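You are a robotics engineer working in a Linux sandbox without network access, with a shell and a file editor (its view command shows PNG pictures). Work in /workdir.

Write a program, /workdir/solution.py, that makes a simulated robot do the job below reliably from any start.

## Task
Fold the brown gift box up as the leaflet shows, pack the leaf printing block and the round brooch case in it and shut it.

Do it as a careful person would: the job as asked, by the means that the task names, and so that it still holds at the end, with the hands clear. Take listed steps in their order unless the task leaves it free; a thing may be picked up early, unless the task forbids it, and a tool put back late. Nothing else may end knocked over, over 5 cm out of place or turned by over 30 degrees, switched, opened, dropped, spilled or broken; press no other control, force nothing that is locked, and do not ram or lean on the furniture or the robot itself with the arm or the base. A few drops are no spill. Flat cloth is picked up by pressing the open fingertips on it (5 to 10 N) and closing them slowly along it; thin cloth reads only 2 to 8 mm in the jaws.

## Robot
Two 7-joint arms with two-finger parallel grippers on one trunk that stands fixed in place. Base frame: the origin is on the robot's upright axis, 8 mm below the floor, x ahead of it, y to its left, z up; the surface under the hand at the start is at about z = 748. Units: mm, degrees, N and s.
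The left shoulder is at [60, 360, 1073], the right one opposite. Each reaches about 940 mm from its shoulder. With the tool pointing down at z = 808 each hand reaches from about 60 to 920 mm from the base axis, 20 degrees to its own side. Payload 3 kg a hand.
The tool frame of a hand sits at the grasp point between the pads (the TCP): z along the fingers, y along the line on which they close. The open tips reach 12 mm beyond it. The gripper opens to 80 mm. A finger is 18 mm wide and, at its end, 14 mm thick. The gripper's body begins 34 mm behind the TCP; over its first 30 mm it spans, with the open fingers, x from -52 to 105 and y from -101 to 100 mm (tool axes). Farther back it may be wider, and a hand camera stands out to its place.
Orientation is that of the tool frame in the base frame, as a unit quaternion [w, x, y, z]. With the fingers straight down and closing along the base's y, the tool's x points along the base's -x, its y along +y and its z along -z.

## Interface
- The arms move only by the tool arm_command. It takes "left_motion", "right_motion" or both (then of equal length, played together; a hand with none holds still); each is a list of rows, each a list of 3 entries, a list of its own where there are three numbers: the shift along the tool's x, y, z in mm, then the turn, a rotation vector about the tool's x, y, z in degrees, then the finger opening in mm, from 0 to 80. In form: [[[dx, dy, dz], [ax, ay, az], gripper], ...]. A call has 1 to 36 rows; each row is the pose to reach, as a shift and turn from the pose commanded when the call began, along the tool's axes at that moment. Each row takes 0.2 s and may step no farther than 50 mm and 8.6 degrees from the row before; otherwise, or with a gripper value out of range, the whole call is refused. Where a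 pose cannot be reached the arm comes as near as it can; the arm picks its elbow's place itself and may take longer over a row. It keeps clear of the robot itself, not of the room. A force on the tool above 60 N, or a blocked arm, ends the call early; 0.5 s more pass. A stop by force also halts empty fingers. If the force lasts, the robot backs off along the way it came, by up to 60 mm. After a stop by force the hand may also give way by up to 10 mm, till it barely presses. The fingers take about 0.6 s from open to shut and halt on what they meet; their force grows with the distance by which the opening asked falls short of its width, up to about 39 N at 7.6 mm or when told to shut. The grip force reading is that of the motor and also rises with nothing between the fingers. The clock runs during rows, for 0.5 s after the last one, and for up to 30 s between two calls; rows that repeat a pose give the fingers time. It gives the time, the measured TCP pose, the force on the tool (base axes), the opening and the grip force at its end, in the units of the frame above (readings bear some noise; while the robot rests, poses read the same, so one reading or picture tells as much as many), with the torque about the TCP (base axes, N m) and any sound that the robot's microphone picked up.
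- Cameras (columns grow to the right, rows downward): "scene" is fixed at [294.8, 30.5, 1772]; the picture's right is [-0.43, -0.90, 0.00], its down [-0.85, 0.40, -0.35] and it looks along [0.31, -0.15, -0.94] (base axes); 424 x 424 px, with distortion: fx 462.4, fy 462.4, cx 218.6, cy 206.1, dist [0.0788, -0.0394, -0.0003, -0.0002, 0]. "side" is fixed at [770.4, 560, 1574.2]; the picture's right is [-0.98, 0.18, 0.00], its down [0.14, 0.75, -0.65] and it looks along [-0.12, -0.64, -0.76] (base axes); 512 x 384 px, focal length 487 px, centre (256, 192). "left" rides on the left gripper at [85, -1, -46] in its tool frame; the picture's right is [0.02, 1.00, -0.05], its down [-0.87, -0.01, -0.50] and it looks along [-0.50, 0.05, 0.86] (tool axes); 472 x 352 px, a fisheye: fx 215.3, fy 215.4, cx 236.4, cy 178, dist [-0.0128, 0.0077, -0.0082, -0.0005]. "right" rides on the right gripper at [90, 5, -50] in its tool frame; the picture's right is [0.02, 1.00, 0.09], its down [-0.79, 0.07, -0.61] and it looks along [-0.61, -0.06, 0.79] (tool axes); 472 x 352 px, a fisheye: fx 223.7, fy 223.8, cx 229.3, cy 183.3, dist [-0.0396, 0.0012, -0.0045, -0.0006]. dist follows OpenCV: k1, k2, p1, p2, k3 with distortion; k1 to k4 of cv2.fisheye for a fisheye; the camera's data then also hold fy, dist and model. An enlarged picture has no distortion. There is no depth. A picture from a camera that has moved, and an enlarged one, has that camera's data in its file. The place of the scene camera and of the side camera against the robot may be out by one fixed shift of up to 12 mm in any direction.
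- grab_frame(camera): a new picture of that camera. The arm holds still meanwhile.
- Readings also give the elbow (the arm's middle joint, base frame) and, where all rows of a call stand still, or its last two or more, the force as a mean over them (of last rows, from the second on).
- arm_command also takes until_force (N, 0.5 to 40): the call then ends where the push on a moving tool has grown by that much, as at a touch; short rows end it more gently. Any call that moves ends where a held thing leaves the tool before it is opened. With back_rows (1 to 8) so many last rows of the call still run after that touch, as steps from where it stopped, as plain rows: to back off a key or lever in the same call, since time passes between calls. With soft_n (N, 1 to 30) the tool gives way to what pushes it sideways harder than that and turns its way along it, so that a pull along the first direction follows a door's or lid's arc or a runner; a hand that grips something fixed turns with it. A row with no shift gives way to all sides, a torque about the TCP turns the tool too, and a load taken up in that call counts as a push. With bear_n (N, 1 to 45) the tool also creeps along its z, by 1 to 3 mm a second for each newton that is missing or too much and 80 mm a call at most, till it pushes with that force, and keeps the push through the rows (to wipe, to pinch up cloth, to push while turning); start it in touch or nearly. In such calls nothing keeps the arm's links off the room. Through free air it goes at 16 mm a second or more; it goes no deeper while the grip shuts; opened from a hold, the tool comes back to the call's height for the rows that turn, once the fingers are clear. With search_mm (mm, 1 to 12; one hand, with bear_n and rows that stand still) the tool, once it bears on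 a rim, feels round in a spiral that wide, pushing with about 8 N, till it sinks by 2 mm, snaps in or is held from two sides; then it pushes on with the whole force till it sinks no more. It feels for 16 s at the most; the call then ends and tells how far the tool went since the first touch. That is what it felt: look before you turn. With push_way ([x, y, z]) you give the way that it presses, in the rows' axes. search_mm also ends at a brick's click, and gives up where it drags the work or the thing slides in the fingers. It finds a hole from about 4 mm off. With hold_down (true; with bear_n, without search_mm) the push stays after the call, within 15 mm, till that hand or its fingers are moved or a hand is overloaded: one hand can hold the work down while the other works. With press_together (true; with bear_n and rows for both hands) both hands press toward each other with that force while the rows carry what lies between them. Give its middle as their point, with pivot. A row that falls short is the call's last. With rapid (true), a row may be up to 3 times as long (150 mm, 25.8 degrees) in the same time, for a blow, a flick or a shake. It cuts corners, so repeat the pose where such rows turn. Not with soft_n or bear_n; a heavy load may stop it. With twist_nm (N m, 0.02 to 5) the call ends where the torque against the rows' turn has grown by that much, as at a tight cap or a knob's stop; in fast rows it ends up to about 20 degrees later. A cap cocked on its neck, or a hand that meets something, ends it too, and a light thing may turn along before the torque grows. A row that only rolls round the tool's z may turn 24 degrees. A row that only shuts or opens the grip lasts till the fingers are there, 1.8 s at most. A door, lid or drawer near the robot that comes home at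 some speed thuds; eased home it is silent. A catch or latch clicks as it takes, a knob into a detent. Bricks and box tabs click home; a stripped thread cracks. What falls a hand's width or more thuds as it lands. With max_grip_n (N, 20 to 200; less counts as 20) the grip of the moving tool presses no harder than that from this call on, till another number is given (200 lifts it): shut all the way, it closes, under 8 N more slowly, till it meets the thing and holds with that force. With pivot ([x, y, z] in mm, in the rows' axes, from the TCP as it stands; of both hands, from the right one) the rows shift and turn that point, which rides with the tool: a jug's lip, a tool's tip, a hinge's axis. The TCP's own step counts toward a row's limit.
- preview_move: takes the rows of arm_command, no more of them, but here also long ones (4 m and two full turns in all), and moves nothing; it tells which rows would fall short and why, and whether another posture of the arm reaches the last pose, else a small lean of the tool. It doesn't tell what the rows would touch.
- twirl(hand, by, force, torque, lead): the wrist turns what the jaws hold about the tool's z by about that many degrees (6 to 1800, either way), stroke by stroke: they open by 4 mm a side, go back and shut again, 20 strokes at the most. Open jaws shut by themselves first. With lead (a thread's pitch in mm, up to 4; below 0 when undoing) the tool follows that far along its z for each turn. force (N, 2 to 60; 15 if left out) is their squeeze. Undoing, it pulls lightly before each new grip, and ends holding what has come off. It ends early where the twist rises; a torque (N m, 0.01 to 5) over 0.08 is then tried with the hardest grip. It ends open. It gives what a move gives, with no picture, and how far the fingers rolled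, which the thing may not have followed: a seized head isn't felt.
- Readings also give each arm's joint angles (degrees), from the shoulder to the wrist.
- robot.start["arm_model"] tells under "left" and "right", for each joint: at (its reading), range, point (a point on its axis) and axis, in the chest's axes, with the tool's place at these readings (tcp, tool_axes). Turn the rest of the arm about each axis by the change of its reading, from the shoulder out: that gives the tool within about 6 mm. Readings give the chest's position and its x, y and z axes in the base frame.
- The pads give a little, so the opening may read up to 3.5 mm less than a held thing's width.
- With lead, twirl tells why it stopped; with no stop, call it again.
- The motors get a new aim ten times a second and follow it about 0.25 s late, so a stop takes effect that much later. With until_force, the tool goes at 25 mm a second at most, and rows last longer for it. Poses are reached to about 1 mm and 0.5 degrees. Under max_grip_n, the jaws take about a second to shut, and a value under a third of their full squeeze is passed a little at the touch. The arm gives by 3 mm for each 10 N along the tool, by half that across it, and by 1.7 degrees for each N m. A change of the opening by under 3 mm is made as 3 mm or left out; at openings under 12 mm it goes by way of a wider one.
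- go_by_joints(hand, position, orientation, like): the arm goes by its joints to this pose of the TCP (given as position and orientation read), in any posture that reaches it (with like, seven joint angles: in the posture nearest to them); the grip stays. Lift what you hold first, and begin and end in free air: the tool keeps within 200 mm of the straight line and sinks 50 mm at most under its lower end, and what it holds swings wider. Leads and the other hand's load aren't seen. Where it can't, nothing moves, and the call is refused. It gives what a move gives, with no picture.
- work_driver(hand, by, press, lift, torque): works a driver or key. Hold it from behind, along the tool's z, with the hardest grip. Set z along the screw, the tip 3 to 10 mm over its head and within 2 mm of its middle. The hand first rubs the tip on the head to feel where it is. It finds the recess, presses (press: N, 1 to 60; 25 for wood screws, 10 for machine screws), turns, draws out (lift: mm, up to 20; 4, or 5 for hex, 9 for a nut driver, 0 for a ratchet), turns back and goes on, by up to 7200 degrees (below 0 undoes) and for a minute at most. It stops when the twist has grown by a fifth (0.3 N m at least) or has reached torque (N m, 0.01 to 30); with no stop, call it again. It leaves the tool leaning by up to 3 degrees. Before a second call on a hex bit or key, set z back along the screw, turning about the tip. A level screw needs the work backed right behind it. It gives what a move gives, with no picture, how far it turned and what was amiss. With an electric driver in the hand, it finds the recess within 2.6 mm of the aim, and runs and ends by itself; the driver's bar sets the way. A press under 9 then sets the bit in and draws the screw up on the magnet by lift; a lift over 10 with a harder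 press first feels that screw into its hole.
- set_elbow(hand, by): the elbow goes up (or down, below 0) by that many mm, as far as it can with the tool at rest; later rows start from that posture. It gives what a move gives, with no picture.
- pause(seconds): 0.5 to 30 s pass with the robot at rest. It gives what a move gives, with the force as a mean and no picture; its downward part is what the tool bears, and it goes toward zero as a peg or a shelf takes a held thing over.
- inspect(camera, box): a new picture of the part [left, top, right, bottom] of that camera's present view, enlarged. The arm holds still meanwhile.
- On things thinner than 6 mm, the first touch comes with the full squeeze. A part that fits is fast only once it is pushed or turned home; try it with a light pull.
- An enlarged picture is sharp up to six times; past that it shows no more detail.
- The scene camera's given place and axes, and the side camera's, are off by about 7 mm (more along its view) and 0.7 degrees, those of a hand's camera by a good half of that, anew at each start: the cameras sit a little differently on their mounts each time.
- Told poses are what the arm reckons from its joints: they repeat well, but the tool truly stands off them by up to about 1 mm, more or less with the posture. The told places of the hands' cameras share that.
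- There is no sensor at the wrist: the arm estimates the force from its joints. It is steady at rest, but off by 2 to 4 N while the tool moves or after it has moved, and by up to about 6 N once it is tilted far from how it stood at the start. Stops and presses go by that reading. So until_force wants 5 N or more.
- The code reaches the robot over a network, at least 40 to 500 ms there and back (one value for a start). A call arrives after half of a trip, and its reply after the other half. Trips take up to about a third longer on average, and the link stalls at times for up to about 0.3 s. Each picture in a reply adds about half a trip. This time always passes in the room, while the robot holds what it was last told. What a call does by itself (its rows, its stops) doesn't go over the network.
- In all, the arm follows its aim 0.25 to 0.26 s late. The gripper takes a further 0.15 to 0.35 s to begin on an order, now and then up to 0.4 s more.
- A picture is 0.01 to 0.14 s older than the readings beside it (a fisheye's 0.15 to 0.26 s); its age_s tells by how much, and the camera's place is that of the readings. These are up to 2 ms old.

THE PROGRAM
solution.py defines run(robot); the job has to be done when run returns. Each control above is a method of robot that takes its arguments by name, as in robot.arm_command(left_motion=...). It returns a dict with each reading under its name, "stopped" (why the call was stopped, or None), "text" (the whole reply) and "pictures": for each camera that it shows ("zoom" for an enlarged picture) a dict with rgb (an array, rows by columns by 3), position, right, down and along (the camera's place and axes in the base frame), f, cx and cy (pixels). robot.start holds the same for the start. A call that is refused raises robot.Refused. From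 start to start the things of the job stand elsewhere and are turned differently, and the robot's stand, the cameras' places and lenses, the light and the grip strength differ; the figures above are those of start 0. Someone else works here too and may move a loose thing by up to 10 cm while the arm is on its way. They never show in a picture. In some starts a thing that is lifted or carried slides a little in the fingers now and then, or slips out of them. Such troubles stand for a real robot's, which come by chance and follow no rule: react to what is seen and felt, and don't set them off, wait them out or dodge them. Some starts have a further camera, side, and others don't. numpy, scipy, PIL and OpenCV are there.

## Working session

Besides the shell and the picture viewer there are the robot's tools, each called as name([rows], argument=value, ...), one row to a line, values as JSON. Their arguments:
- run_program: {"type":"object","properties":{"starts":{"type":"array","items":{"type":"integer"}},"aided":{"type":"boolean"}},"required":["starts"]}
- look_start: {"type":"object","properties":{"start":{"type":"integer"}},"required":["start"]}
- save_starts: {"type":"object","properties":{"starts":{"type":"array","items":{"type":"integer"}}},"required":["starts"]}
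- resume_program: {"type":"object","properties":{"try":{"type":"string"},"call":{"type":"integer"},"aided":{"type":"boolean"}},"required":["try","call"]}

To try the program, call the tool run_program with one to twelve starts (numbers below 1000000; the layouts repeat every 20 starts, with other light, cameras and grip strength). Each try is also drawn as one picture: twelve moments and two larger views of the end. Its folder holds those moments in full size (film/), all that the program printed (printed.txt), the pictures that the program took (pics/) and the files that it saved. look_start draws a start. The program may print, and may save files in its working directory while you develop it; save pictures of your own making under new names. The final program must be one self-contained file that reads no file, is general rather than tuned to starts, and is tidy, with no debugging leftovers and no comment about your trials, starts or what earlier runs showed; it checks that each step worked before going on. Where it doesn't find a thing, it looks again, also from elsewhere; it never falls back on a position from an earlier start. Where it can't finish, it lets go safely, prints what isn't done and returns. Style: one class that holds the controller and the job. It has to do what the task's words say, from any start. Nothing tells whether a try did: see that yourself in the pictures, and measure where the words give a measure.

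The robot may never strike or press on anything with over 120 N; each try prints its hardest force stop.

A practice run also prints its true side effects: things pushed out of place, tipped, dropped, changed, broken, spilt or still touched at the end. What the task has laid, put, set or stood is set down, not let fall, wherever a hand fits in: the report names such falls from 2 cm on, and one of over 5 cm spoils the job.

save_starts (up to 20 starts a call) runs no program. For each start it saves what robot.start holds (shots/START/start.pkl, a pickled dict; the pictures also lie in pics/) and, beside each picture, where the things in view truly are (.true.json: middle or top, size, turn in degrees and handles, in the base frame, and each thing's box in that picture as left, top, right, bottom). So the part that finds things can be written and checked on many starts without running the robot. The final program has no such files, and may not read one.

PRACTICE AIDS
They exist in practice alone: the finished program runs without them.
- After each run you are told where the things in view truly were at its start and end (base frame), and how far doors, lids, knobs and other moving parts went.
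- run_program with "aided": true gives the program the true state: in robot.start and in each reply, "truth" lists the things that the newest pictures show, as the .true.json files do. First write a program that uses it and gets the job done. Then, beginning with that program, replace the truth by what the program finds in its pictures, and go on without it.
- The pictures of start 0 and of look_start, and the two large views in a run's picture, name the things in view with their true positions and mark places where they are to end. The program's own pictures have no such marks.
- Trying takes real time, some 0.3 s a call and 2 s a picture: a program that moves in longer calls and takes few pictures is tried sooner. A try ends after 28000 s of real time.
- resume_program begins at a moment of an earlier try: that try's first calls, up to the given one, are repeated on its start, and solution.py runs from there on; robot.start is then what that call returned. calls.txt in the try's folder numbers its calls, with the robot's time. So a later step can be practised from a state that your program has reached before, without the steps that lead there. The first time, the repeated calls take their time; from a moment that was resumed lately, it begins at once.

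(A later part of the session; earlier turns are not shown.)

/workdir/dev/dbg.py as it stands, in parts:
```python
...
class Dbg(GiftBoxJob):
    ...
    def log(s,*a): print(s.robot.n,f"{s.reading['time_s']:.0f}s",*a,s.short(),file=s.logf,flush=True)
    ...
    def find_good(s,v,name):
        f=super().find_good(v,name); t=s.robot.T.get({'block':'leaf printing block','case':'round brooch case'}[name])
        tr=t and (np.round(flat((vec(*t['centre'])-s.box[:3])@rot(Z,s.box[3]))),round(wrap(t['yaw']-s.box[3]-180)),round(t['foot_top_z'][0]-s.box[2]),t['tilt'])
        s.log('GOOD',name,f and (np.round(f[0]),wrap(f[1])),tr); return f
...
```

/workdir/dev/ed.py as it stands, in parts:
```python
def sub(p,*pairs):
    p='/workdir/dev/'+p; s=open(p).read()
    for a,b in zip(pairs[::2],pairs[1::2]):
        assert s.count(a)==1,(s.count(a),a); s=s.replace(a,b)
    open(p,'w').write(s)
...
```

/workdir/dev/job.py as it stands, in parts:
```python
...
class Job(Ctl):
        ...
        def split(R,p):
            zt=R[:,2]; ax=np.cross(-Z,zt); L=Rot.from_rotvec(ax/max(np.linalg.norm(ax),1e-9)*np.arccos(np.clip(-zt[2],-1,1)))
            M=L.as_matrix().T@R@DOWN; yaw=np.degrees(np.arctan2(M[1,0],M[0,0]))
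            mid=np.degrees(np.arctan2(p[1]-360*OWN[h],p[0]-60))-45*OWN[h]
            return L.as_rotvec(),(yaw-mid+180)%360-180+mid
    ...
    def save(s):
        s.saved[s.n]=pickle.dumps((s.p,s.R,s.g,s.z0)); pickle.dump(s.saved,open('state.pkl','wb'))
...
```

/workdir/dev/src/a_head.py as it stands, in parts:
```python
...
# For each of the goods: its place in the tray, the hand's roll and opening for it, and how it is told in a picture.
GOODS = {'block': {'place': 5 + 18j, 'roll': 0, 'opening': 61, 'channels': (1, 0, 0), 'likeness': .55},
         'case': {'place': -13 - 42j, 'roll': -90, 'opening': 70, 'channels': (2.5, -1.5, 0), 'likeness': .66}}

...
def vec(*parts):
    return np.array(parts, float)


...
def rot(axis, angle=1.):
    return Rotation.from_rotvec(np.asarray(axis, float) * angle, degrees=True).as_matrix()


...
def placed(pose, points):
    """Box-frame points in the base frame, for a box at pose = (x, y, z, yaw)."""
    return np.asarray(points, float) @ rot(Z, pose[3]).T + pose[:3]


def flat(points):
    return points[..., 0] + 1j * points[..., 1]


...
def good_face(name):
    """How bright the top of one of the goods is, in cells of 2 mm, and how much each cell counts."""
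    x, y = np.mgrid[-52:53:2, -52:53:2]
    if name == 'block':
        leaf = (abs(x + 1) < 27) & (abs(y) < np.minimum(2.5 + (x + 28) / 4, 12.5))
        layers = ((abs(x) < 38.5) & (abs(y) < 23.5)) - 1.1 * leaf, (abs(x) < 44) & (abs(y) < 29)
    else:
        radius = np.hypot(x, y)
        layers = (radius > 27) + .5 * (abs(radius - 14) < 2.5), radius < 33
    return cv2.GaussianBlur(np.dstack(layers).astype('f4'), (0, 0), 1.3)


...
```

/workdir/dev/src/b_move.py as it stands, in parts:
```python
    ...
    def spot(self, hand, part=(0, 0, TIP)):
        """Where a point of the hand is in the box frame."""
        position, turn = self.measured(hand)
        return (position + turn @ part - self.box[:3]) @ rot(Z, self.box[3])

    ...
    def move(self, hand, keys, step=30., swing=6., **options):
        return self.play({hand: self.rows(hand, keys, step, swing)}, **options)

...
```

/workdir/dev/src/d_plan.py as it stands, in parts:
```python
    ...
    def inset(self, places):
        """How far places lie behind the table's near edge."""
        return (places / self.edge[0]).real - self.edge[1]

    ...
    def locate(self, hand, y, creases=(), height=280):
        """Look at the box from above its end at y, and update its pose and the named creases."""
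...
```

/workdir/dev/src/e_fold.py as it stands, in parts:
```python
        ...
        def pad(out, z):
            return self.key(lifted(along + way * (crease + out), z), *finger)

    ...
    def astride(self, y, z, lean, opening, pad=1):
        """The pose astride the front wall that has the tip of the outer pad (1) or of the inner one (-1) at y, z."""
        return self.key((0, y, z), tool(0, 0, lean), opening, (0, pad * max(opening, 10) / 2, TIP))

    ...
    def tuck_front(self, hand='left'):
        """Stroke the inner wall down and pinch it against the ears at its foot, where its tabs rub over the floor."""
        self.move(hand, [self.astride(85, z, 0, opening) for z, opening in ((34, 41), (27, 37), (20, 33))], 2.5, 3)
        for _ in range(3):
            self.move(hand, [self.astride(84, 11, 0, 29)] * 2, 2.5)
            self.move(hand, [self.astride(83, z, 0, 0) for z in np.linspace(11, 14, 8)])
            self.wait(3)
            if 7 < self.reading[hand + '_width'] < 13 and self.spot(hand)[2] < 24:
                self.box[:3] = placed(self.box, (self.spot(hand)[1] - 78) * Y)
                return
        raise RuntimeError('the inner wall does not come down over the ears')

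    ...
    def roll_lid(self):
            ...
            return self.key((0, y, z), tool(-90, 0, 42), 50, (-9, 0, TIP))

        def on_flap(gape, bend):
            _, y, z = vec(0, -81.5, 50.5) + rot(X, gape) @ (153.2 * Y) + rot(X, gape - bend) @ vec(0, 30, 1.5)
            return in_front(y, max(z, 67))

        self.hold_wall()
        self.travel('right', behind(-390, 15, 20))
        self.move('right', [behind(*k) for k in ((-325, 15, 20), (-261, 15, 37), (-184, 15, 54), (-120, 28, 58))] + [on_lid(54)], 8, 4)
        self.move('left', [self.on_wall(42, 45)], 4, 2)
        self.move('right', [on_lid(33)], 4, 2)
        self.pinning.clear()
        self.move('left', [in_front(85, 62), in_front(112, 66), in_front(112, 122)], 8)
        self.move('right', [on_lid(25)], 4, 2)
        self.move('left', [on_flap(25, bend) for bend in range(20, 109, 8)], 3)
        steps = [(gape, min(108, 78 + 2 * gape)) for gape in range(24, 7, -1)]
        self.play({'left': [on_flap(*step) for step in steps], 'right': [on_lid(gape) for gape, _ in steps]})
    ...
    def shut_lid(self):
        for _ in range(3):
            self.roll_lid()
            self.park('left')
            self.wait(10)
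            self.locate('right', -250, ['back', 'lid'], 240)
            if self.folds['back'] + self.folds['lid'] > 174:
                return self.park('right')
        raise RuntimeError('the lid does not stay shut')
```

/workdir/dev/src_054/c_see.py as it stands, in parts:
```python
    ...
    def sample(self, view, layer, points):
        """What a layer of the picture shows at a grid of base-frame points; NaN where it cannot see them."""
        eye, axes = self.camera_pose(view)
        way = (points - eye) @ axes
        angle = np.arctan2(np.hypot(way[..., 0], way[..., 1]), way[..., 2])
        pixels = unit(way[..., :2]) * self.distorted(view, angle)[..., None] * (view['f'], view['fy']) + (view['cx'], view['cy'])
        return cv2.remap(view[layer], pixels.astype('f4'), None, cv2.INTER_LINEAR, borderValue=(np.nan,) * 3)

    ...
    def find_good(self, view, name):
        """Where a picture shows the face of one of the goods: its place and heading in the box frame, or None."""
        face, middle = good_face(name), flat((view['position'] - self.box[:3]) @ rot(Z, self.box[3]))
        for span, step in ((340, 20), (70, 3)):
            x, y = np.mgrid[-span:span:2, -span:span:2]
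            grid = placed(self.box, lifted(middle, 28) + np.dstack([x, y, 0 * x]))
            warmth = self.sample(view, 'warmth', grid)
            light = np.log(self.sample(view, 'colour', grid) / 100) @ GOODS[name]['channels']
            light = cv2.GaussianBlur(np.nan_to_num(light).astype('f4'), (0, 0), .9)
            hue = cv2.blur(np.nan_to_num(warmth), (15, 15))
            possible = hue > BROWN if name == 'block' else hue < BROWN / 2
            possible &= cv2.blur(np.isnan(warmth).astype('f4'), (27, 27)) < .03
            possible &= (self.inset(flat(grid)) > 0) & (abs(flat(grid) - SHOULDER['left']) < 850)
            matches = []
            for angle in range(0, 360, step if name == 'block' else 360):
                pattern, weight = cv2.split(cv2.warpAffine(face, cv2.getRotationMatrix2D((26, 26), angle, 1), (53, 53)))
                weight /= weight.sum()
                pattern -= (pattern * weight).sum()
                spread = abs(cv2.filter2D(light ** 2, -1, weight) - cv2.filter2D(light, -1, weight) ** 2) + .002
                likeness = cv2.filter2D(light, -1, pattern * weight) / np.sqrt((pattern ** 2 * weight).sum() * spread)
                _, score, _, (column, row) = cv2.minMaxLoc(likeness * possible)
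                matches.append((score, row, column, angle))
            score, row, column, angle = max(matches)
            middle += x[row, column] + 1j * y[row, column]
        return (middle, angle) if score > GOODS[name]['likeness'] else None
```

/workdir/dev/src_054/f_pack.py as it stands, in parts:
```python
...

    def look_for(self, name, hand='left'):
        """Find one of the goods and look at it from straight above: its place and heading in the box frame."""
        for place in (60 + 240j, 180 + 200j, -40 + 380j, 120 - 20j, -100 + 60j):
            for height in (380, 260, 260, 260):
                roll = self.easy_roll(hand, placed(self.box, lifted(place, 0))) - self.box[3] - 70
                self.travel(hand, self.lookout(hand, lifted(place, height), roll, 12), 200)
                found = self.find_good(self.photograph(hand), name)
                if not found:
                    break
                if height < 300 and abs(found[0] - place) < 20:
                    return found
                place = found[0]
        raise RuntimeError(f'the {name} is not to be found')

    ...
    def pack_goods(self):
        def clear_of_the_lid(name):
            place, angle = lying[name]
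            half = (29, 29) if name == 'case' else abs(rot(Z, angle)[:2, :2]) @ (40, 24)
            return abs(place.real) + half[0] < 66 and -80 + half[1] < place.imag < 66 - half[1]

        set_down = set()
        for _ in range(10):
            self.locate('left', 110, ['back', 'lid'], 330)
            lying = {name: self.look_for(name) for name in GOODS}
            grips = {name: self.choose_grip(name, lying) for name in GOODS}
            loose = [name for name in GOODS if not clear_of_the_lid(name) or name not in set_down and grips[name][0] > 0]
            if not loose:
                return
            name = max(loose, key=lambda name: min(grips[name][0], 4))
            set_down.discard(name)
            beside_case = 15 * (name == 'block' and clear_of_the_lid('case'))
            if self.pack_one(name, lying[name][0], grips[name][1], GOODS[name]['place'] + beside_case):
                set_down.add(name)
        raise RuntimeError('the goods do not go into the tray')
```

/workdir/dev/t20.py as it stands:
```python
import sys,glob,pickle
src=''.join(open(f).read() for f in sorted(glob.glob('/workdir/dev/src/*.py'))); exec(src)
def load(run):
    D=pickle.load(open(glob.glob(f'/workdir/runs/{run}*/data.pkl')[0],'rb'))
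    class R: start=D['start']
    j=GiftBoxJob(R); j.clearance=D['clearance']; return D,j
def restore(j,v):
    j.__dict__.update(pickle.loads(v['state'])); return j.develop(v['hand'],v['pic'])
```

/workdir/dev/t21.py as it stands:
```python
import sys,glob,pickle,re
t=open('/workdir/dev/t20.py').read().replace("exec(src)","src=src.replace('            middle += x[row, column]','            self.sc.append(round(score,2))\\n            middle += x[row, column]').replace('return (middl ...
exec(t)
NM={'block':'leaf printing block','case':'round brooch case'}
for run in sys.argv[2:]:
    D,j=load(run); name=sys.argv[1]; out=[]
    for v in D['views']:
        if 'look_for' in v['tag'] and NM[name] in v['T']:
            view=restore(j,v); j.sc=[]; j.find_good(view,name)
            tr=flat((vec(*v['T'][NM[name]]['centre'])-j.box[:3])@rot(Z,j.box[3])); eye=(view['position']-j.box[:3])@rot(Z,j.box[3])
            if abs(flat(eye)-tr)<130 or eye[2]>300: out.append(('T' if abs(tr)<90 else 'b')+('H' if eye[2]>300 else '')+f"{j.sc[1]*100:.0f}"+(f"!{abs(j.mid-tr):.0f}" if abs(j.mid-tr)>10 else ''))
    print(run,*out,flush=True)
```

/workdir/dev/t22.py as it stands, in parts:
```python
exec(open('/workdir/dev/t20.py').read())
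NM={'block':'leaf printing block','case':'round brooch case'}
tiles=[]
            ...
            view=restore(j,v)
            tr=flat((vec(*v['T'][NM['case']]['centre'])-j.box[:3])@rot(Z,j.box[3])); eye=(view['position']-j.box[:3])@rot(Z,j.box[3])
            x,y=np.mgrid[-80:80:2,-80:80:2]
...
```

View /workdir/v/a.png

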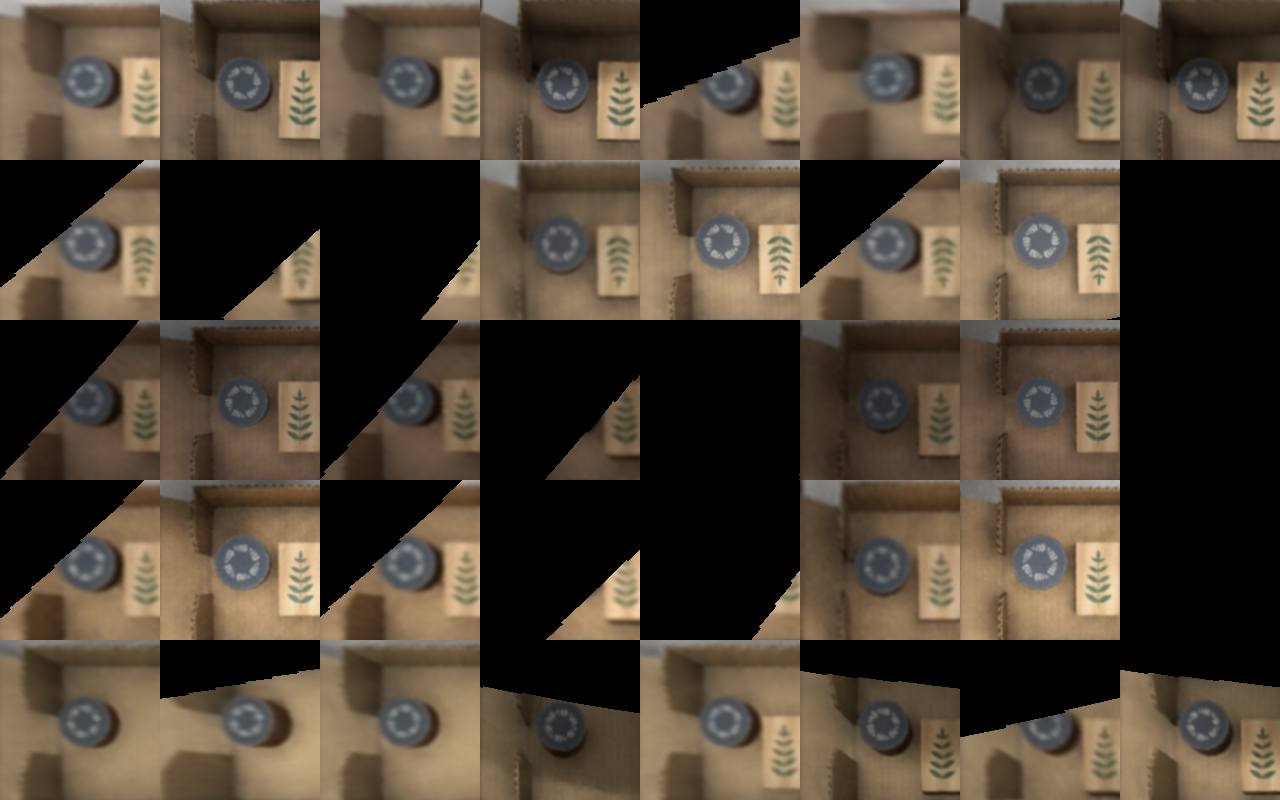

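```bash
cd /workdir && python3 dev/t21.py case 057_start116 057_start100 057_start102 054_start33; grep GOOD runs/057_start116/log.txt | cut -c1-150; grep FIT runs/057_start116/log.txt | tail -2; grep GOOD runs/054_start33/log.txt | cut -c1-150
```

```text
057_start116 bH96 b94 bH96 b96 bH95 bH95 b96 TH75 T78 TH75 T47!163 TH58!22 TH58!407 TH85 T45!164 TH83 T46!162
057_start100 bH95 b87 bH94 b91 bH95 bH95 b90 TH69!12 TH40!400 TH39!353 TH84 T81 TH69!12 T83
057_start102 bH95 b94 bH94 b94 bH94 bH95 b95 bH94 bH95 b95 TH49!380 T84 TH46!426 TH46!584 TH45!588 TH89 T84
054_start33 bH93 b42!98 bH93 b92 TH79 TH76 TH76 TH51!444 TH36!267 TH77
380 944s GOOD block ((60+368j), -99) ((59+369j), -100, 14, 0) 
383 949s GOOD block ((58+368j), -99) ((59+369j), -100, 14, 0) 
386 954s GOOD case ((-34+320j), 0) ((-35+319j), -91, 14, 0) 
389 958s GOOD case ((-35+320j), 0) ((-35+319j), -91, 14, 0) 
392 963s GOOD block ((59+366j), -102) ((59+369j), -100, 14, 0) 
407 999s GOOD block ((3+20j), -3) ((4+18j), -1, 4, 0) 
410 1004s GOOD block ((8+19j), 0) ((4+18j), -1, 4, 0) 
413 1010s GOOD case ((-34+320j), 0) ((-35+319j), -91, 14, 0) 
416 1014s GOOD case ((-35+319j), 0) ((-35+319j), -91, 14, 0) 
419 1019s GOOD case ((-35+318j), 0) ((-35+319j), -91, 14, 0) 
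434 1054s GOOD block ((3+22j), -3) ((3+18j), -1, 4, 0) 
437 1059s GOOD block ((6+19j), -3) ((3+18j), -1, 4, 0) 
440 1064s GOOD case ((-13-35j), 0) ((-14-43j), -101, 4, 0) 
443 1069s GOOD case None ((-14-43j), -101, 4, 0) 
446 1074s GOOD case None ((-14-43j), -101, 4, 0) 
449 1079s GOOD case None ((-14-43j), -101, 4, 0) 
452 1084s GOOD case ((-11-41j), 0) ((-14-43j), -101, 4, 0) 
455 1089s GOOD case None ((-14-43j), -101, 4, 0) 
458 1094s GOOD case ((-15-37j), 0) ((-14-43j), -101, 4, 0) 
461 1099s GOOD case None ((-14-43j), -101, 4, 0) 
    lying = {name: self.look_for(name) for name in GOODS}
404 994s   FIT pack_goods/locate [ 415. -232.    5.] 0.90 39 25 err[ 0.1 -0.9 -0.5 -0.4]
431 1048s   FIT pack_goods/locate [ 415. -232.    5.] 0.91 38 26 err[ 0.2 -0.9 -0.5 -0.6]
334 898s GOOD block ((54+302j), -51) ((52+303j), -51, 12, 0) 
337 903s GOOD block ((54+302j), -51) ((52+303j), -51, 12, 0) 
340 908s GOOD case ((106+354j), 0) ((105+356j), -166, 12, 0) 
343 913s GOOD case ((106+356j), 0) ((105+356j), -166, 12, 0) 
346 918s GOOD case ((104+357j), 0) ((105+356j), -166, 12, 0) 
361 954s GOOD block ((55+303j), -51) ((53+303j), -51, 12, 0) 
364 960s GOOD block ((54+302j), -51) ((53+303j), -51, 12, 0) 
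367 965s GOOD case ((-13-36j), 0) ((-13-42j), -150, 3, 0) 
370 970s GOOD case ((-5-41j), 0) ((-13-42j), -150, 3, 0) 
373 978s GOOD block ((56+300j), -51) ((53+303j), -51, 12, 0) 
389 1016s GOOD block ((18+20j), -3) ((18+18j), 0, 3, 0) 
392 1021s GOOD block None ((18+18j), 0, 3, 0) 
395 1026s GOOD block ((18+21j), -3) ((18+18j), 0, 3, 0) 
398 1031s GOOD block None ((18+18j), 0, 3, 0) 
401 1038s GOOD block ((17+20j), -6) ((18+18j), 0, 3, 0) 
404 1044s GOOD block ((19+18j), -180) ((18+18j), 0, 3, 0) 
407 1050s GOOD case ((-13-35j), 0) ((-13-43j), -150, 3, 0) 
410 1055s GOOD case ((-6-41j), 0) ((-13-43j), -150, 3, 0) 
```

```bash
cd /workdir && cat > dev/t23.py <<'EOF'
import sys
t=open('/workdir/dev/t20.py').read().replace("exec(src)","src=src.replace('            middle += x[row, column]','            self.sc.append((round(score,2),middle,x,y,likeness,possible,hue,warmth,grid,row,column))\\n            middle += x[row, column]'); exec(src)")
exec(t)
D,j=load(sys.argv[1])
print('edge',np.angle(pickle.loads(D['views'][-1]['state'])['edge'][0],True),pickle.loads(D['views'][-1]['state'])['edge'][1])
for v in D['views']:
    if v['n'] in map(int,sys.argv[2:]):
        view=restore(j,v); j.sc=[]; j.find_good(view,'case')
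        tr=flat((vec(*v['T']['round brooch case']['centre'])-j.box[:3])@rot(Z,j.box[3]))
        sc,mid,x,y,lk,pos,hue,w,grid,r,c=j.sc[0]
        i=np.unravel_index(abs(mid+x+1j*y-tr).argmin(),x.shape)
        print(v['n'],sc,j.sc[1][0],x[r,c],y[r,c],'true',lk[i[0]-4:i[0]+5,i[1]-4:i[1]+5].max(),pos[i],hue[i],j.inset(flat(grid[i])),grid[i],(view['position']-j.box[:3])@rot(Z,j.box[3]))
        cv2.imwrite('/workdir/v/b.png',v['pic']['rgb'][...,::-1])
EOF
python3 dev/t23.py 057_start116 437 443 455
```

```text
edge 0.0 196.5
437 0.78 0.78 -74 -88 true 0.7789164 True -0.053024083 207.8701548669169 [ 404.37015487 -275.84050271  776.48314411] [ 61.62761471  49.15208149 260.11685589]
443 0.47 0.47 -106 128 true 0.45979038 True -0.04667892 208.67695381838348 [ 405.17695382 -275.85133869  776.48314411] [ 80.43067317  -8.92627069 260.31685589]
455 0.45 0.45 -106 138 true 0.4443329 True -0.042812563 207.62115061998645 [ 404.12115062 -276.31435652  776.48314411] [ 83.33980851 -17.2992589  260.31685589]
```

```bash
cd /workdir && nproc && cat > dev/t24.py <<'EOF'
import sys
t=open('/workdir/dev/t20.py').read().replace("exec(src)","src=src.replace('                _, score, _, (column, row) = cv2.minMaxLoc(likeness * possible)','                self.lk=np.maximum(self.lk,likeness*possible)\\n                _, score, _, (column, row) = cv2.minMaxLoc(likeness * possible)').replace('            middle += x[row, column]','            return middle+x+1j*y,possible\\n            middle += x[row, column]'); exec(src)")
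exec(t)
NM={'block':'leaf printing block','case':'round brooch case'}
name=sys.argv[1]; opts=eval(sys.argv[2]); R={o:dict(TH=[],T=[],bH=[],b=[],F=[],FH=[],near=[]) for o in opts}
for d in sorted(glob.glob('/workdir/runs/05[3479]*')+glob.glob('/workdir/runs/058*')):
    D,j=load(d.split('/')[-1])
    for v in D['views']:
        if ('look_for' in v['tag'] or 'take_up' in v['tag']) and NM[name] in v['T']:
            view=restore(j,v)
            tr=flat((vec(*v['T'][NM[name]]['centre'])-j.box[:3])@rot(Z,j.box[3])); eye=(view['position']-j.box[:3])@rot(Z,j.box[3])
            for o in opts:
                GOODS[name]['channels']=o; j.lk=0; P,pos=j.find_good(view,name); near=abs(P-tr); H='H' if eye[2]>300 else ''
                R[o]['F'+H].append(j.lk[near>45].max())
                if near.min()<3 and pos[near<6].all(): R[o]['near' if 'take_up' in v['tag'] else ('T' if abs(tr)<90 else 'b')+H].append(j.lk[near<14].max())
for o in opts: print(o,*[f"{k}{np.round(np.percentile(v,(0,10,50,90,100))*100).astype(int)}" for k,v in R[o].items() if v])
EOF
time python3 dev/t24.py case "[(2.5,-1.5,0),(2.5,0,-1.5),(3.5,0,-2.5),(4,-1.5,-1.5),(5,-4,0),(1,0,-1)]"
```

```text
2
(2.5, -1.5, 0) TH[63 75 79 87 89] T[44 73 82 86 91] bH[86 88 94 95 96] b[83 89 93 95 96] F[25 34 43 53 67] FH[32 38 44 55 65] near[75 83 87 93 96]
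(2.5, 0, -1.5) TH[87 88 89 93 94] T[79 85 90 94 96] bH[89 91 95 97 97] b[88 91 94 97 97] F[31 39 44 53 66] FH[37 40 44 55 66] near[88 90 92 96 97]
(3.5, 0, -2.5) TH[88 89 93 95 96] T[86 86 92 96 98] bH[89 90 94 96 97] b[88 90 94 97 98] F[33 39 46 54 65] FH[40 41 44 56 65] near[90 90 95 97 98]
(4, -1.5, -1.5) TH[88 88 92 95 96] T[85 86 91 96 97] bH[88 89 94 96 96] b[88 90 94 97 97] F[33 39 45 53 66] FH[39 41 43 56 63] near[89 90 94 96 98]
(5, -4, 0) TH[86 86 90 94 95] T[83 83 89 94 97] bH[87 89 93 96 97] b[86 90 94 97 97] F[33 39 45 53 67] FH[40 41 46 56 61] near[88 89 94 96 98]
(1, 0, -1) TH[83 84 89 93 95] T[83 84 90 96 96] bH[82 84 87 92 93] b[82 83 89 94 95] F[33 33 38 47 52] FH[33 34 38 47 54] near[75 79 91 95 96]
real	1m1.744s
user	1m1.426s
sys	0m1.737s
```

```bash
cd /workdir && time python3 dev/t24.py block "[(1,0,0),(2,-1,0),(3,-2,0)]"; python3 dev/t21.py block 054_start33; grep -n 'look_for' runs/054_start33/log.txt | tail -12 | cut -c1-160
```

```text
(1, 0, 0) TH[54 59 67 73 81] T[55 59 73 82 86] bH[69 71 75 84 85] b[60 67 74 81 84] F[27 33 38 43 51] FH[37 40 45 50 62] near[49 55 64 69 72]
(2, -1, 0) TH[60 67 75 79 86] T[58 68 80 86 87] bH[72 75 77 86 87] b[66 69 73 81 85] F[32 35 39 44 50] FH[40 44 47 51 64] near[52 56 64 70 75]
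(3, -2, 0) TH[65 73 79 84 87] T[65 73 80 85 85] bH[70 72 77 85 86] b[61 63 72 78 82] F[32 36 41 47 50] FH[34 43 48 52 60] near[52 57 63 69 74]
054_start33 bH81 b79 bH82 b68 bH82 b81 bH83 TH61 T55 TH61 T55 TH61 T55 TH62 T64
292:359 953s pack_goods/look_for/travel l[-11.3 226.5 301.4] F[0. 0. 0.] w79.9  
294:362 958s pack_goods/look_for/travel l[-15.6 285.9 181.6] F[-0. -1.  0.] w79.9  
296:365 964s pack_goods/look_for/travel l[-11.8 227.1 301.3] F[ 0. -1. -0.] w79.9  
298:368 969s pack_goods/look_for/travel l[ 69.9   4.1 181.5] F[-0. -0.  1.] w79.9  
313:387 1014s pack_goods/look_for/travel l[ -8.7 226.6 301.4] F[ 1. -1.  1.] w79.9  
315:390 1020s pack_goods/look_for/travel l[ 53.2  65.9 181.4] F[ 2. -0. -0.] w79.9  
317:393 1025s pack_goods/look_for/travel l[113.9 177.3 301.1] F[-0. -0.  0.] w79.9  
319:396 1030s pack_goods/look_for/travel l[ 52.6  67.4 181.6] F[-0. -0.  1.] w79.9  
321:399 1037s pack_goods/look_for/travel l[-104.   327.2  301.5] F[ 0. -0.  1.] w79.9  
323:402 1043s pack_goods/look_for/travel l[ 53.   66.4 181.3] F[ 0. -0.  1.] w79.9  
325:405 1049s pack_goods/look_for/travel l[ -9.2 227.  301.2] F[ 1.  0. -1.] w79.9  
327:408 1054s pack_goods/look_for/travel l[ 70.4   4.6 181. ] F[ 0. -1.  1.] w79.9  
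real	3m59.895s
user	3m59.905s
sys	0m0.804s
```

```bash
cd /workdir && cd dev && python3 - <<'EOF'
exec(open('ed.py').read())
sub('src/a_head.py',"'channels': (2.5, -1.5, 0), 'likeness': .66","'channels': (3.5, 0, -2.5), 'likeness': .74")
sub('src/c_see.py',"np.nan_to_num(light).astype('f4'), (0, 0), .9)","np.nan_to_num(light).astype('f4'), (0, 0), 1.5)")
EOF
cd ..; (python3 dev/t24.py block "[(3,-2,0)]" > /tmp/a.txt; python3 dev/t24.py case "[(3.5,0,-2.5)]" >> /tmp/a.txt) & python3 dev/t24.py block "[(4,-3,0),(4,-4,1)]"; wait; cat /tmp/a.txt
```

```text
(4, -3, 0) TH[67 70 80 87 90] T[67 73 81 89 91] bH[62 67 75 82 83] b[58 61 73 79 83] F[32 36 42 47 52] FH[35 40 48 54 55] near[55 56 63 72 76]
(4, -4, 1) TH[63 67 77 85 87] T[68 74 81 88 90] bH[60 65 77 81 83] b[56 62 71 76 82] F[32 36 40 46 52] FH[34 43 49 54 63] near[52 53 58 68 69]
(3, -2, 0) TH[63 71 78 84 88] T[64 75 84 89 90] bH[72 73 79 86 87] b[66 67 76 84 86] F[33 36 41 46 51] FH[34 41 47 51 59] near[56 58 65 74 78]
(3.5, 0, -2.5) TH[87 88 92 94 96] T[86 87 91 96 97] bH[88 89 93 95 96] b[87 89 94 96 97] F[33 40 46 54 66] FH[40 41 44 56 65] near[89 90 95 96 98]
```

```bash
cd /workdir && cat > dev/t25.py <<'EOF'
exec(open('/workdir/dev/t20.py').read())
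tiles=[];L=[]
for d in sorted(glob.glob('/workdir/runs/05[347]*')):
    D,j=load(d.split('/')[-1]); n=0
    for v in D['views']:
        if ('look_for' in v['tag'] or 'take_up' in v['tag']) and 'leaf printing block' in v['T']:
            view=restore(j,v); t=v['T']['leaf printing block']
            x,y=np.mgrid[-52:53:2,-52:53:2]
            c=j.sample(view,'colour',placed(vec(*t['centre'][:2],t['foot_top_z'][1],t['yaw']-180),np.dstack([x,y,0*x])))
            if np.isnan(c).any(): continue
            L.append(c); e=view['position']-t['centre']
            if np.hypot(*e[:2])<20 and n==0: n=1; tiles.append(cv2.resize(np.clip(c,0,255).astype('u1'),(159,159)))
L=np.array(L); np.save('/tmp/L.npy',L)
l=np.log(L/100)@(3,-2,0); m=(l-l.mean(axis=(1,2),keepdims=True)).mean(0)
def g(a): a=(a-a.min())/(a.max()-a.min())*255; return cv2.resize(np.dstack([a]*3).astype('u1'),(159,159))
tiles=tiles[:14]+[g(m),g(good_face('block')[...,0])]
while len(tiles)<16: tiles.append(tiles[-1]*0)
cv2.imwrite('/workdir/v/a.png',np.vstack([np.hstack(tiles[i:i+8]) for i in range(0,16,8)])[...,::-1])
print((m[2:51:3,11:42:2]*100).round().astype(int))
EOF
python3 dev/t25.py
```

```text
[[-10  -8  -8  -8  -8  -8  -7  -6  -5  -5  -5  -5  -5  -4  -4  -5]
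 [-10  -8  -5  -4  -4  -4  -5  -4  -4  -4  -4  -3  -3  -3  -4  -4]
 [-11  -6  16  24  25  26  26  26  25  25  25  25  24  13  -5  -7]
 [-16 -10  20  32  33  34  34  25  24  33  33  33  32  15  -9 -11]
 [-21 -14  19  32  34  33  24 -10  -9  26  33  34  32  16 -11 -13]
 [-22 -14  19  32  34  33  18 -21 -23  15  32  34  33  16 -12 -14]
 [-20 -13  19  32  33  19 -11   5  -1 -25  18  34  33  16 -11 -14]
 [-16 -11  19  33  31  23  12  -5  -2  17  29  34  34  16 -11 -14]
 [-13  -8  20  33  32  -1 -65 -30 -26 -58 -11  31  34  17 -12 -16]
 [ -8  -6  21  33  26   7  11  11   5 -10 -15  23  34  17 -13 -17]
 [ -6  -4  22  34  28  -9 -64 -46 -51 -52   7  32  34  17 -12 -16]
 [ -4  -2  23  33  14 -45 -37   3   7 -20 -26  17  33  17 -11 -14]
 [ -2   0  23  34  34  21 -20 -34 -40 -35  10  33  34  17  -9 -13]
 [  0   2  23  34  36  36  35  32  32  35  36  36  34  18  -7 -10]
 [  2   4  19  27  28  28  27  28  28  28  28  27  26  15  -3  -5]
 [  3   3   3   1  -2  -3  -4  -5  -4  -4  -4  -4  -3  -3  -3  -2]
 [ -1  -1  -1  -2  -3  -4  -5  -5  -5  -5  -5  -4  -4  -3  -2  -1]]
```

View /workdir/v/a.png

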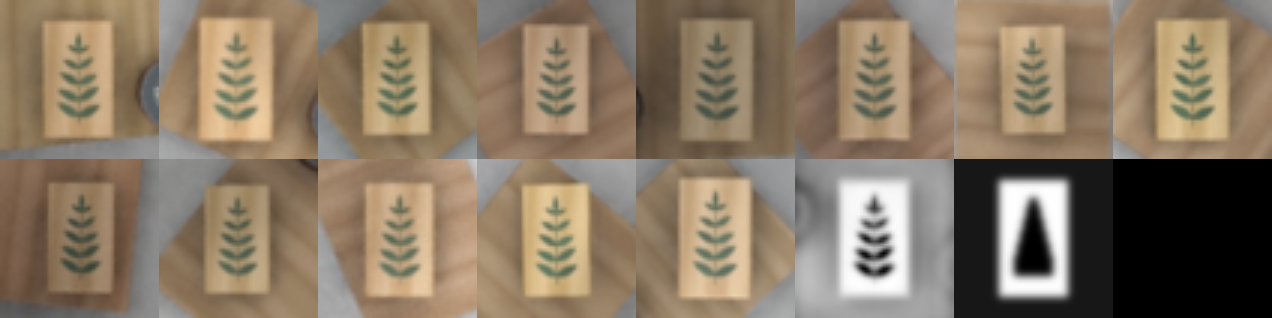

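```bash
cd /workdir && grep -n "GaussianBlur(np.nan_to_num(light)" dev/src/c_see.py && grep -n "channels'" dev/src/a_head.py && cat > dev/t26.py <<'EOF'
import numpy as np, cv2
L=np.load('/tmp/L.npy'); x,y=np.mgrid[-52:53:2,-52:53:2]
def sc(ch,k,blur,depth,stripe=0):
    leaf=(abs(x+1)<27)&(abs(y)<np.minimum(2.5+(x+28)/4,12.5))
    p,w=cv2.split(cv2.GaussianBlur(np.dstack([((abs(x)<38.5)&(abs(y)<23.5))-depth*leaf,(abs(x)<44)&(abs(y)<29)]).astype('f4'),(0,0),1.3)); w/=w.sum(); p-=(p*w).sum()
    r=[]
    for c in L:
        l=(np.log(c/100)@ch).astype('f4')
        if k: l=cv2.morphologyEx(l,cv2.MORPH_OPEN,cv2.getStructuringElement(cv2.MORPH_ELLIPSE if k==5 else cv2.MORPH_RECT,(k,k)))
        l=cv2.GaussianBlur(l,(0,0),blur); l-=(l*w).sum()
        r.append((l*p*w).sum()/np.sqrt((p*p*w).sum()*((l*l*w).sum()+.002)))
    return np.round(np.percentile(r,(0,10,50,90))*100).astype(int)
for ch in ((2,-1,0),(3,-2,0)):
  for k,b in ((0,1.5),(0,2.2),(3,1.5),(5,1.2),(5,1.5)):
    print(ch,k,b,*[f'{d}:{sc(ch,k,b,d)}' for d in (1.1,1.5,2)])
EOF
python3 dev/t26.py
```

```text
196:            light = cv2.GaussianBlur(np.nan_to_num(light).astype('f4'), (0, 0), 1.5)
33:GOODS = {'block': {'place': 5 + 18j, 'roll': 0, 'opening': 61, 'channels': (1, 0, 0), 'likeness': .55},
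34:         'case': {'place': -13 - 42j, 'roll': -90, 'opening': 70, 'channels': (3.5, 0, -2.5), 'likeness': .74}}
(2, -1, 0) 0 1.5 1.1:[48 62 79 88] 1.5:[42 56 77 87] 2:[34 45 71 84]
(2, -1, 0) 0 2.2 1.1:[43 55 75 86] 1.5:[37 50 74 86] 2:[29 39 67 83]
(2, -1, 0) 3 1.5 1.1:[50 66 80 89] 1.5:[44 60 83 90] 2:[37 52 79 89]
(2, -1, 0) 5 1.2 1.1:[51 68 80 89] 1.5:[46 64 84 92] 2:[39 55 84 92]
(2, -1, 0) 5 1.5 1.1:[49 66 79 88] 1.5:[45 63 83 91] 2:[38 53 84 92]
(3, -2, 0) 0 1.5 1.1:[55 67 79 87] 1.5:[53 66 83 88] 2:[48 59 81 89]
(3, -2, 0) 0 2.2 1.1:[50 62 77 86] 1.5:[48 61 80 87] 2:[43 54 78 88]
(3, -2, 0) 3 1.5 1.1:[56 68 79 87] 1.5:[55 71 84 90] 2:[51 65 86 91]
(3, -2, 0) 5 1.2 1.1:[57 68 79 85] 1.5:[56 73 84 91] 2:[53 69 87 93]
(3, -2, 0) 5 1.5 1.1:[55 67 78 85] 1.5:[55 72 83 91] 2:[52 68 87 92]
```

```bash
cd /workdir/dev && python3 - <<'EOF'
exec(open('ed.py').read())
sub('src/a_head.py',"'channels': (1, 0, 0), 'likeness': .55","'channels': (3, -2, 0), 'likeness': .58","- 1.1 * leaf","- 1.4 * leaf")
sub('src/c_see.py',"""            light = cv2.GaussianBlur(np.nan_to_num(light).astype('f4'), (0, 0), 1.5)
""","""            light = cv2.GaussianBlur(ndimage.grey_opening(np.nan_to_num(light).astype('f4'), 3), (0, 0), 1.3)
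""")
EOF
cd ..; (python3 dev/t24.py case "[(3.5,0,-2.5)]" > /tmp/a.txt) & python3 dev/t24.py block "[(3,-2,0)]"; wait; cat /tmp/a.txt
```

```text
(3, -2, 0) TH[60 70 78 84 88] T[69 77 88 91 92] bH[78 80 83 89 90] b[74 76 82 88 90] F[28 32 42 49 54] FH[34 41 48 52 59] near[66 70 74 81 85]
(3.5, 0, -2.5) TH[87 88 91 95 96] T[85 85 90 96 97] bH[87 88 93 95 96] b[86 88 94 96 97] F[34 39 46 54 65] FH[40 41 44 55 65] near[88 89 94 96 97]
```

```bash
cd /workdir/dev && python3 - <<'EOF'
exec(open('ed.py').read())
s=open('src/a_head.py').read()
if "'likeness': .58" in s: sub('src/a_head.py',"'likeness': .58","'likeness': .6")
s=open('src/f_pack.py').read()
if 'likely' not in s:
  sub('src/f_pack.py',"def look_for(self, name, hand='left'):","def look_for(self, name, likely, hand='left'):",
  "for place in (60 + 240j, 180 + 200j, -40 + 380j, 120 - 20j, -100 + 60j):","for place in (likely, 180 + 200j, -40 + 380j, 120 - 20j, -100 + 60j, 40 + 220j):",
  "        set_down = set()\n","        set_down, likely = set(), dict.fromkeys(GOODS, 60 + 260j)\n",
  "lying = {name: self.look_for(name) for name in GOODS}\n","lying = {name: self.look_for(name, likely[name]) for name in GOODS}\n            likely = {name: place for name, (place, _) in lying.items()}\n",
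  "                set_down.add(name)\n","                set_down.add(name)\n                likely[name] = GOODS[name]['place']\n")
s=open('src/e_fold.py').read()
if '(-184, 15, 54)' in s:
  sub('src/e_fold.py',"((-325, 15, 20), (-261, 15, 37), (-184, 15, 54), (-120, 28, 58))","((-325, 16, 20), (-261, 17, 37), (-186, 29, 54), (-122, 36, 58))")
EOF
cd ..; cat > dev/t27.py <<'EOF'
exec(open('/workdir/dev/t20.py').read())
tiles=[]
for run in sys.argv[1:]:
    D,j=load(run)
    for v in D['views']:
        if 'shut_lid' in v['tag']:
            view=restore(j,v); im=v['pic']['rgb'].copy(); im[np.isnan(view['warmth'])]//=3; tiles.append(im); print(run,((view['position']-j.box[:3])@rot(Z,j.box[3])).round(),j.box.round()); break
cv2.imwrite('/workdir/v/a.png',np.hstack(tiles)[...,::-1])
EOF
python3 dev/t27.py 057_start100 057_start103 057_start108; for s in 100 103 108; do grep 'FIT shut' runs/057_start$s/log.txt | cut -c1-120; done; grep -n 'tuck_front' runs/057_start108/log.txt | cut -c1-210;  grep -h 'tuck_front l' runs/057_start10[0135]/log.txt | cut -c1-130
```

```text
057_start100 [  -1. -250.  240.] [546. -82. 748.   4.]
057_start103 [  -0. -250.  240.] [ 494. -195.  730.    1.]
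057_start108 [  -0. -249.  241.] [ 446. -195.  738.   10.]
445 1142s   FIT shut_lid/locate [545. -76.   4.] 0.98 85 85 err[-0.1  1.6  0.2  0.4]
472 1230s   FIT shut_lid/locate [546. -71.   5.] 0.98 85 86 err[0.  1.7 0.2 0.7]
499 1319s   FIT shut_lid/locate [546. -65.   6.] 0.97 85 86 err[-0.3  1.6  0.3  0.7]
419 1024s   FIT shut_lid/locate [ 495. -191.    2.] 0.96 84 88 err[ 0.2  1.8 -0.8  0.6]
446 1111s   FIT shut_lid/locate [ 495. -186.    2.] 0.95 84 87 err[ 0.   1.8 -0.7  0.6]
473 1198s   FIT shut_lid/locate [ 495. -182.    2.] 0.96 84 88 err[ 0.1  1.5 -0.7  0.6]
424 1114s   FIT shut_lid/locate [ 446. -191.   11.] 0.97 84 88 err[-0.7  0.6  0.1  0.8]
451 1202s   FIT shut_lid/locate [ 445. -185.   12.] 0.95 84 88 err[-1.   1.2  0.1  0.8]
478 1291s   FIT shut_lid/locate [ 444. -180.   12.] 0.96 85 87 err[-0.6  0.8  0.1  0.7]
137:170 462s STEP tuck_front 
138:171 464s tuck_front l[ 0.8 67.4 33. ] F[-6.  9. 31.] w33.9  Ls=90 Rs=90 Lfe=92 Rfe=92 wt=92 iw=34
139:172 466s tuck_front l[ 0.8 69.2 32.8] F[-12.  15.  54.] w29.9  wt=94 iw=38
140:173 468s tuck_front l[ 1.  76.  33.3] F[-10.  12.  48.] w15.0  wt=90 iw=69
141:174 472s tuck_front/wait l[ 1.1 76.1 33.3] F[-10.  12.  47.] w14.7  wt=89 iw=70
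142:175 474s tuck_front l[ 1.3 68.8 33. ] F[-9. 13. 52.] w29.9  Lfe=91 Rfe=91 wt=80 iw=53
143:176 476s tuck_front l[ 1.4 76.2 32.9] F[-8. 14. 48.] w13.9  Rfe=92 wt=82 iw=82
144:177 480s tuck_front/wait l[ 1.6 76.3 32.9] F[-9. 14. 49.] w13.4  wt=79 iw=85
145:178 482s tuck_front l[ 2.7 71.6 32.5] F[-1. -1.  2.] w19.8 WEAK5 stopped in row 5 (left hand): the force on the tool passed its limit at 80 N (the readings are from after the stop); the commanded pose is no
146:179 484s tuck_front l[-0.3 70.  11.1] F[-1. -3.  1.] w28.8  wt=85
147:180 486s tuck_front l[-0.7 78.1 13. ] F[-6. -2. -2.] w9.0  fw=90 wt=73 iw=108 bw=1 err[-1.   0.  -0.1  0.4] tilt1
148:181 490s tuck_front/wait l[-0.6 78.1 13.1] F[-5. -2. -2.] w9.0  
192 524s tuck_front l[ 1.  66.8 22.5] F[-1. -0.  0.] w33.1 WEAK5 stopped in row 11 (left hand): the held thing left the tool; the 
193 525s tuck_front l[-0.5 68.9 21.4] F[ 0. -3.  2.] w32.8  iw=43 err[ 0.1 -2.1  0.2  0.3]
194 527s tuck_front l[ 0.2 69.9 12.7] F[ 1. -0.  3.] w29.2  iw=54
195 529s tuck_front l[-0.7 79.9 12.7] F[-3.  5. -2.] w9.0  Ls=89 Rs=89 Lfe=90 Rfe=90 wt=68 iw=112
212 526s tuck_front l[ 1.3 67.8 23.7] F[-1. -0.  6.] w33.0  Ls=89 Rs=89 Lfe=93 Rfe=93 wt=84 iw=58
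213 528s tuck_front l[ 0.8 70.  11.5] F[-1.  2.  3.] w27.6  Ls=90 Rs=90 Lfe=90 Rfe=90 wt=95 iw=60
214 530s tuck_front l[ 0.4 79.8 12.4] F[-3.  4.  1.] w9.1  Ls=88 Rs=88 fw=90 wt=73 iw=107 tilt1
185 462s tuck_front l[ 1.5 68.1 22.3] F[-0.  0.  2.] w33.0 WEAK3 stopped in row 11 (left hand): the held thing left the tool; the 
186 463s tuck_front l[-0.8 68.4 20.7] F[ 1. -1.  2.] w32.6  wt=97
187 464s tuck_front l[-0.8 69.6 12.5] F[0. 2. 4.] w29.6  Lfe=91 Rfe=91 iw=55
188 466s tuck_front l[-1.7 80.2 12.5] F[-1.  4. -0.] w9.2  Ls=88 Lfe=90 Rfe=90 wt=74 iw=107
208 541s tuck_front l[ 0.6 67.1 22.4] F[-2. -1. -1.] w33.0 WEAK6 stopped in row 11 (left hand): the held thing left the tool; the 
209 542s tuck_front l[ 0.1 68.  21.2] F[-1. -2.  2.] w32.6  Lfe=91 Rfe=91 fw=89 wt=85
210 544s tuck_front l[ 0.1 69.3 12.5] F[-2.  0.  3.] w28.8  Ls=90 Rs=90 wt=95 iw=59
211 546s tuck_front l[-0.5 78.5 13.5] F[-0. -3.  2.] w10.2  Ls=89 Lfe=90 Rfe=90 wt=70 iw=108 tilt1
```

View /workdir/v/a.png

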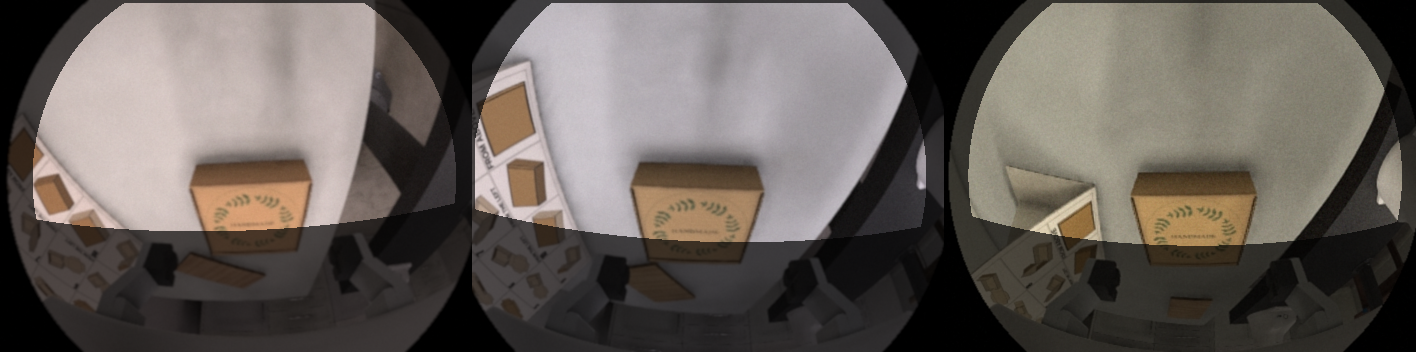

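```bash
cd /workdir/dev && python3 - <<'EOF'
exec(open('ed.py').read())
s=open('src/e_fold.py').read()
if "-250, ['back', 'lid'], 240" in s:
  sub('src/e_fold.py',"self.locate('right', -250, ['back', 'lid'], 240)","self.locate('right', -140, ['back', 'lid'], 260)","> 174:","> 172:",
"""        self.move(hand, [self.astride(85, z, 0, opening) for z, opening in ((34, 41), (27, 37), (20, 33))], 2.5, 3)
""","""        for lean in (9, 12, 15):
            # Leaning outward keeps the wall's top edge from catching on the outer pad.
            stroke = (41, lean + 1, 42), (34, lean, 41), (27, lean - 2, 37), (20, 3, 33)
            self.move(hand, [self.astride(85, *k) for k in stroke], 2.5, 3)
            if self.spot(hand)[2] < 29:
                break
""")
EOF
cd .. && grep -n "likely" dev/src/f_pack.py | wc -l && grep -n "(-186, 29" dev/src/e_fold.py | wc -l && dev/mk.sh
```

```text
6
1
```

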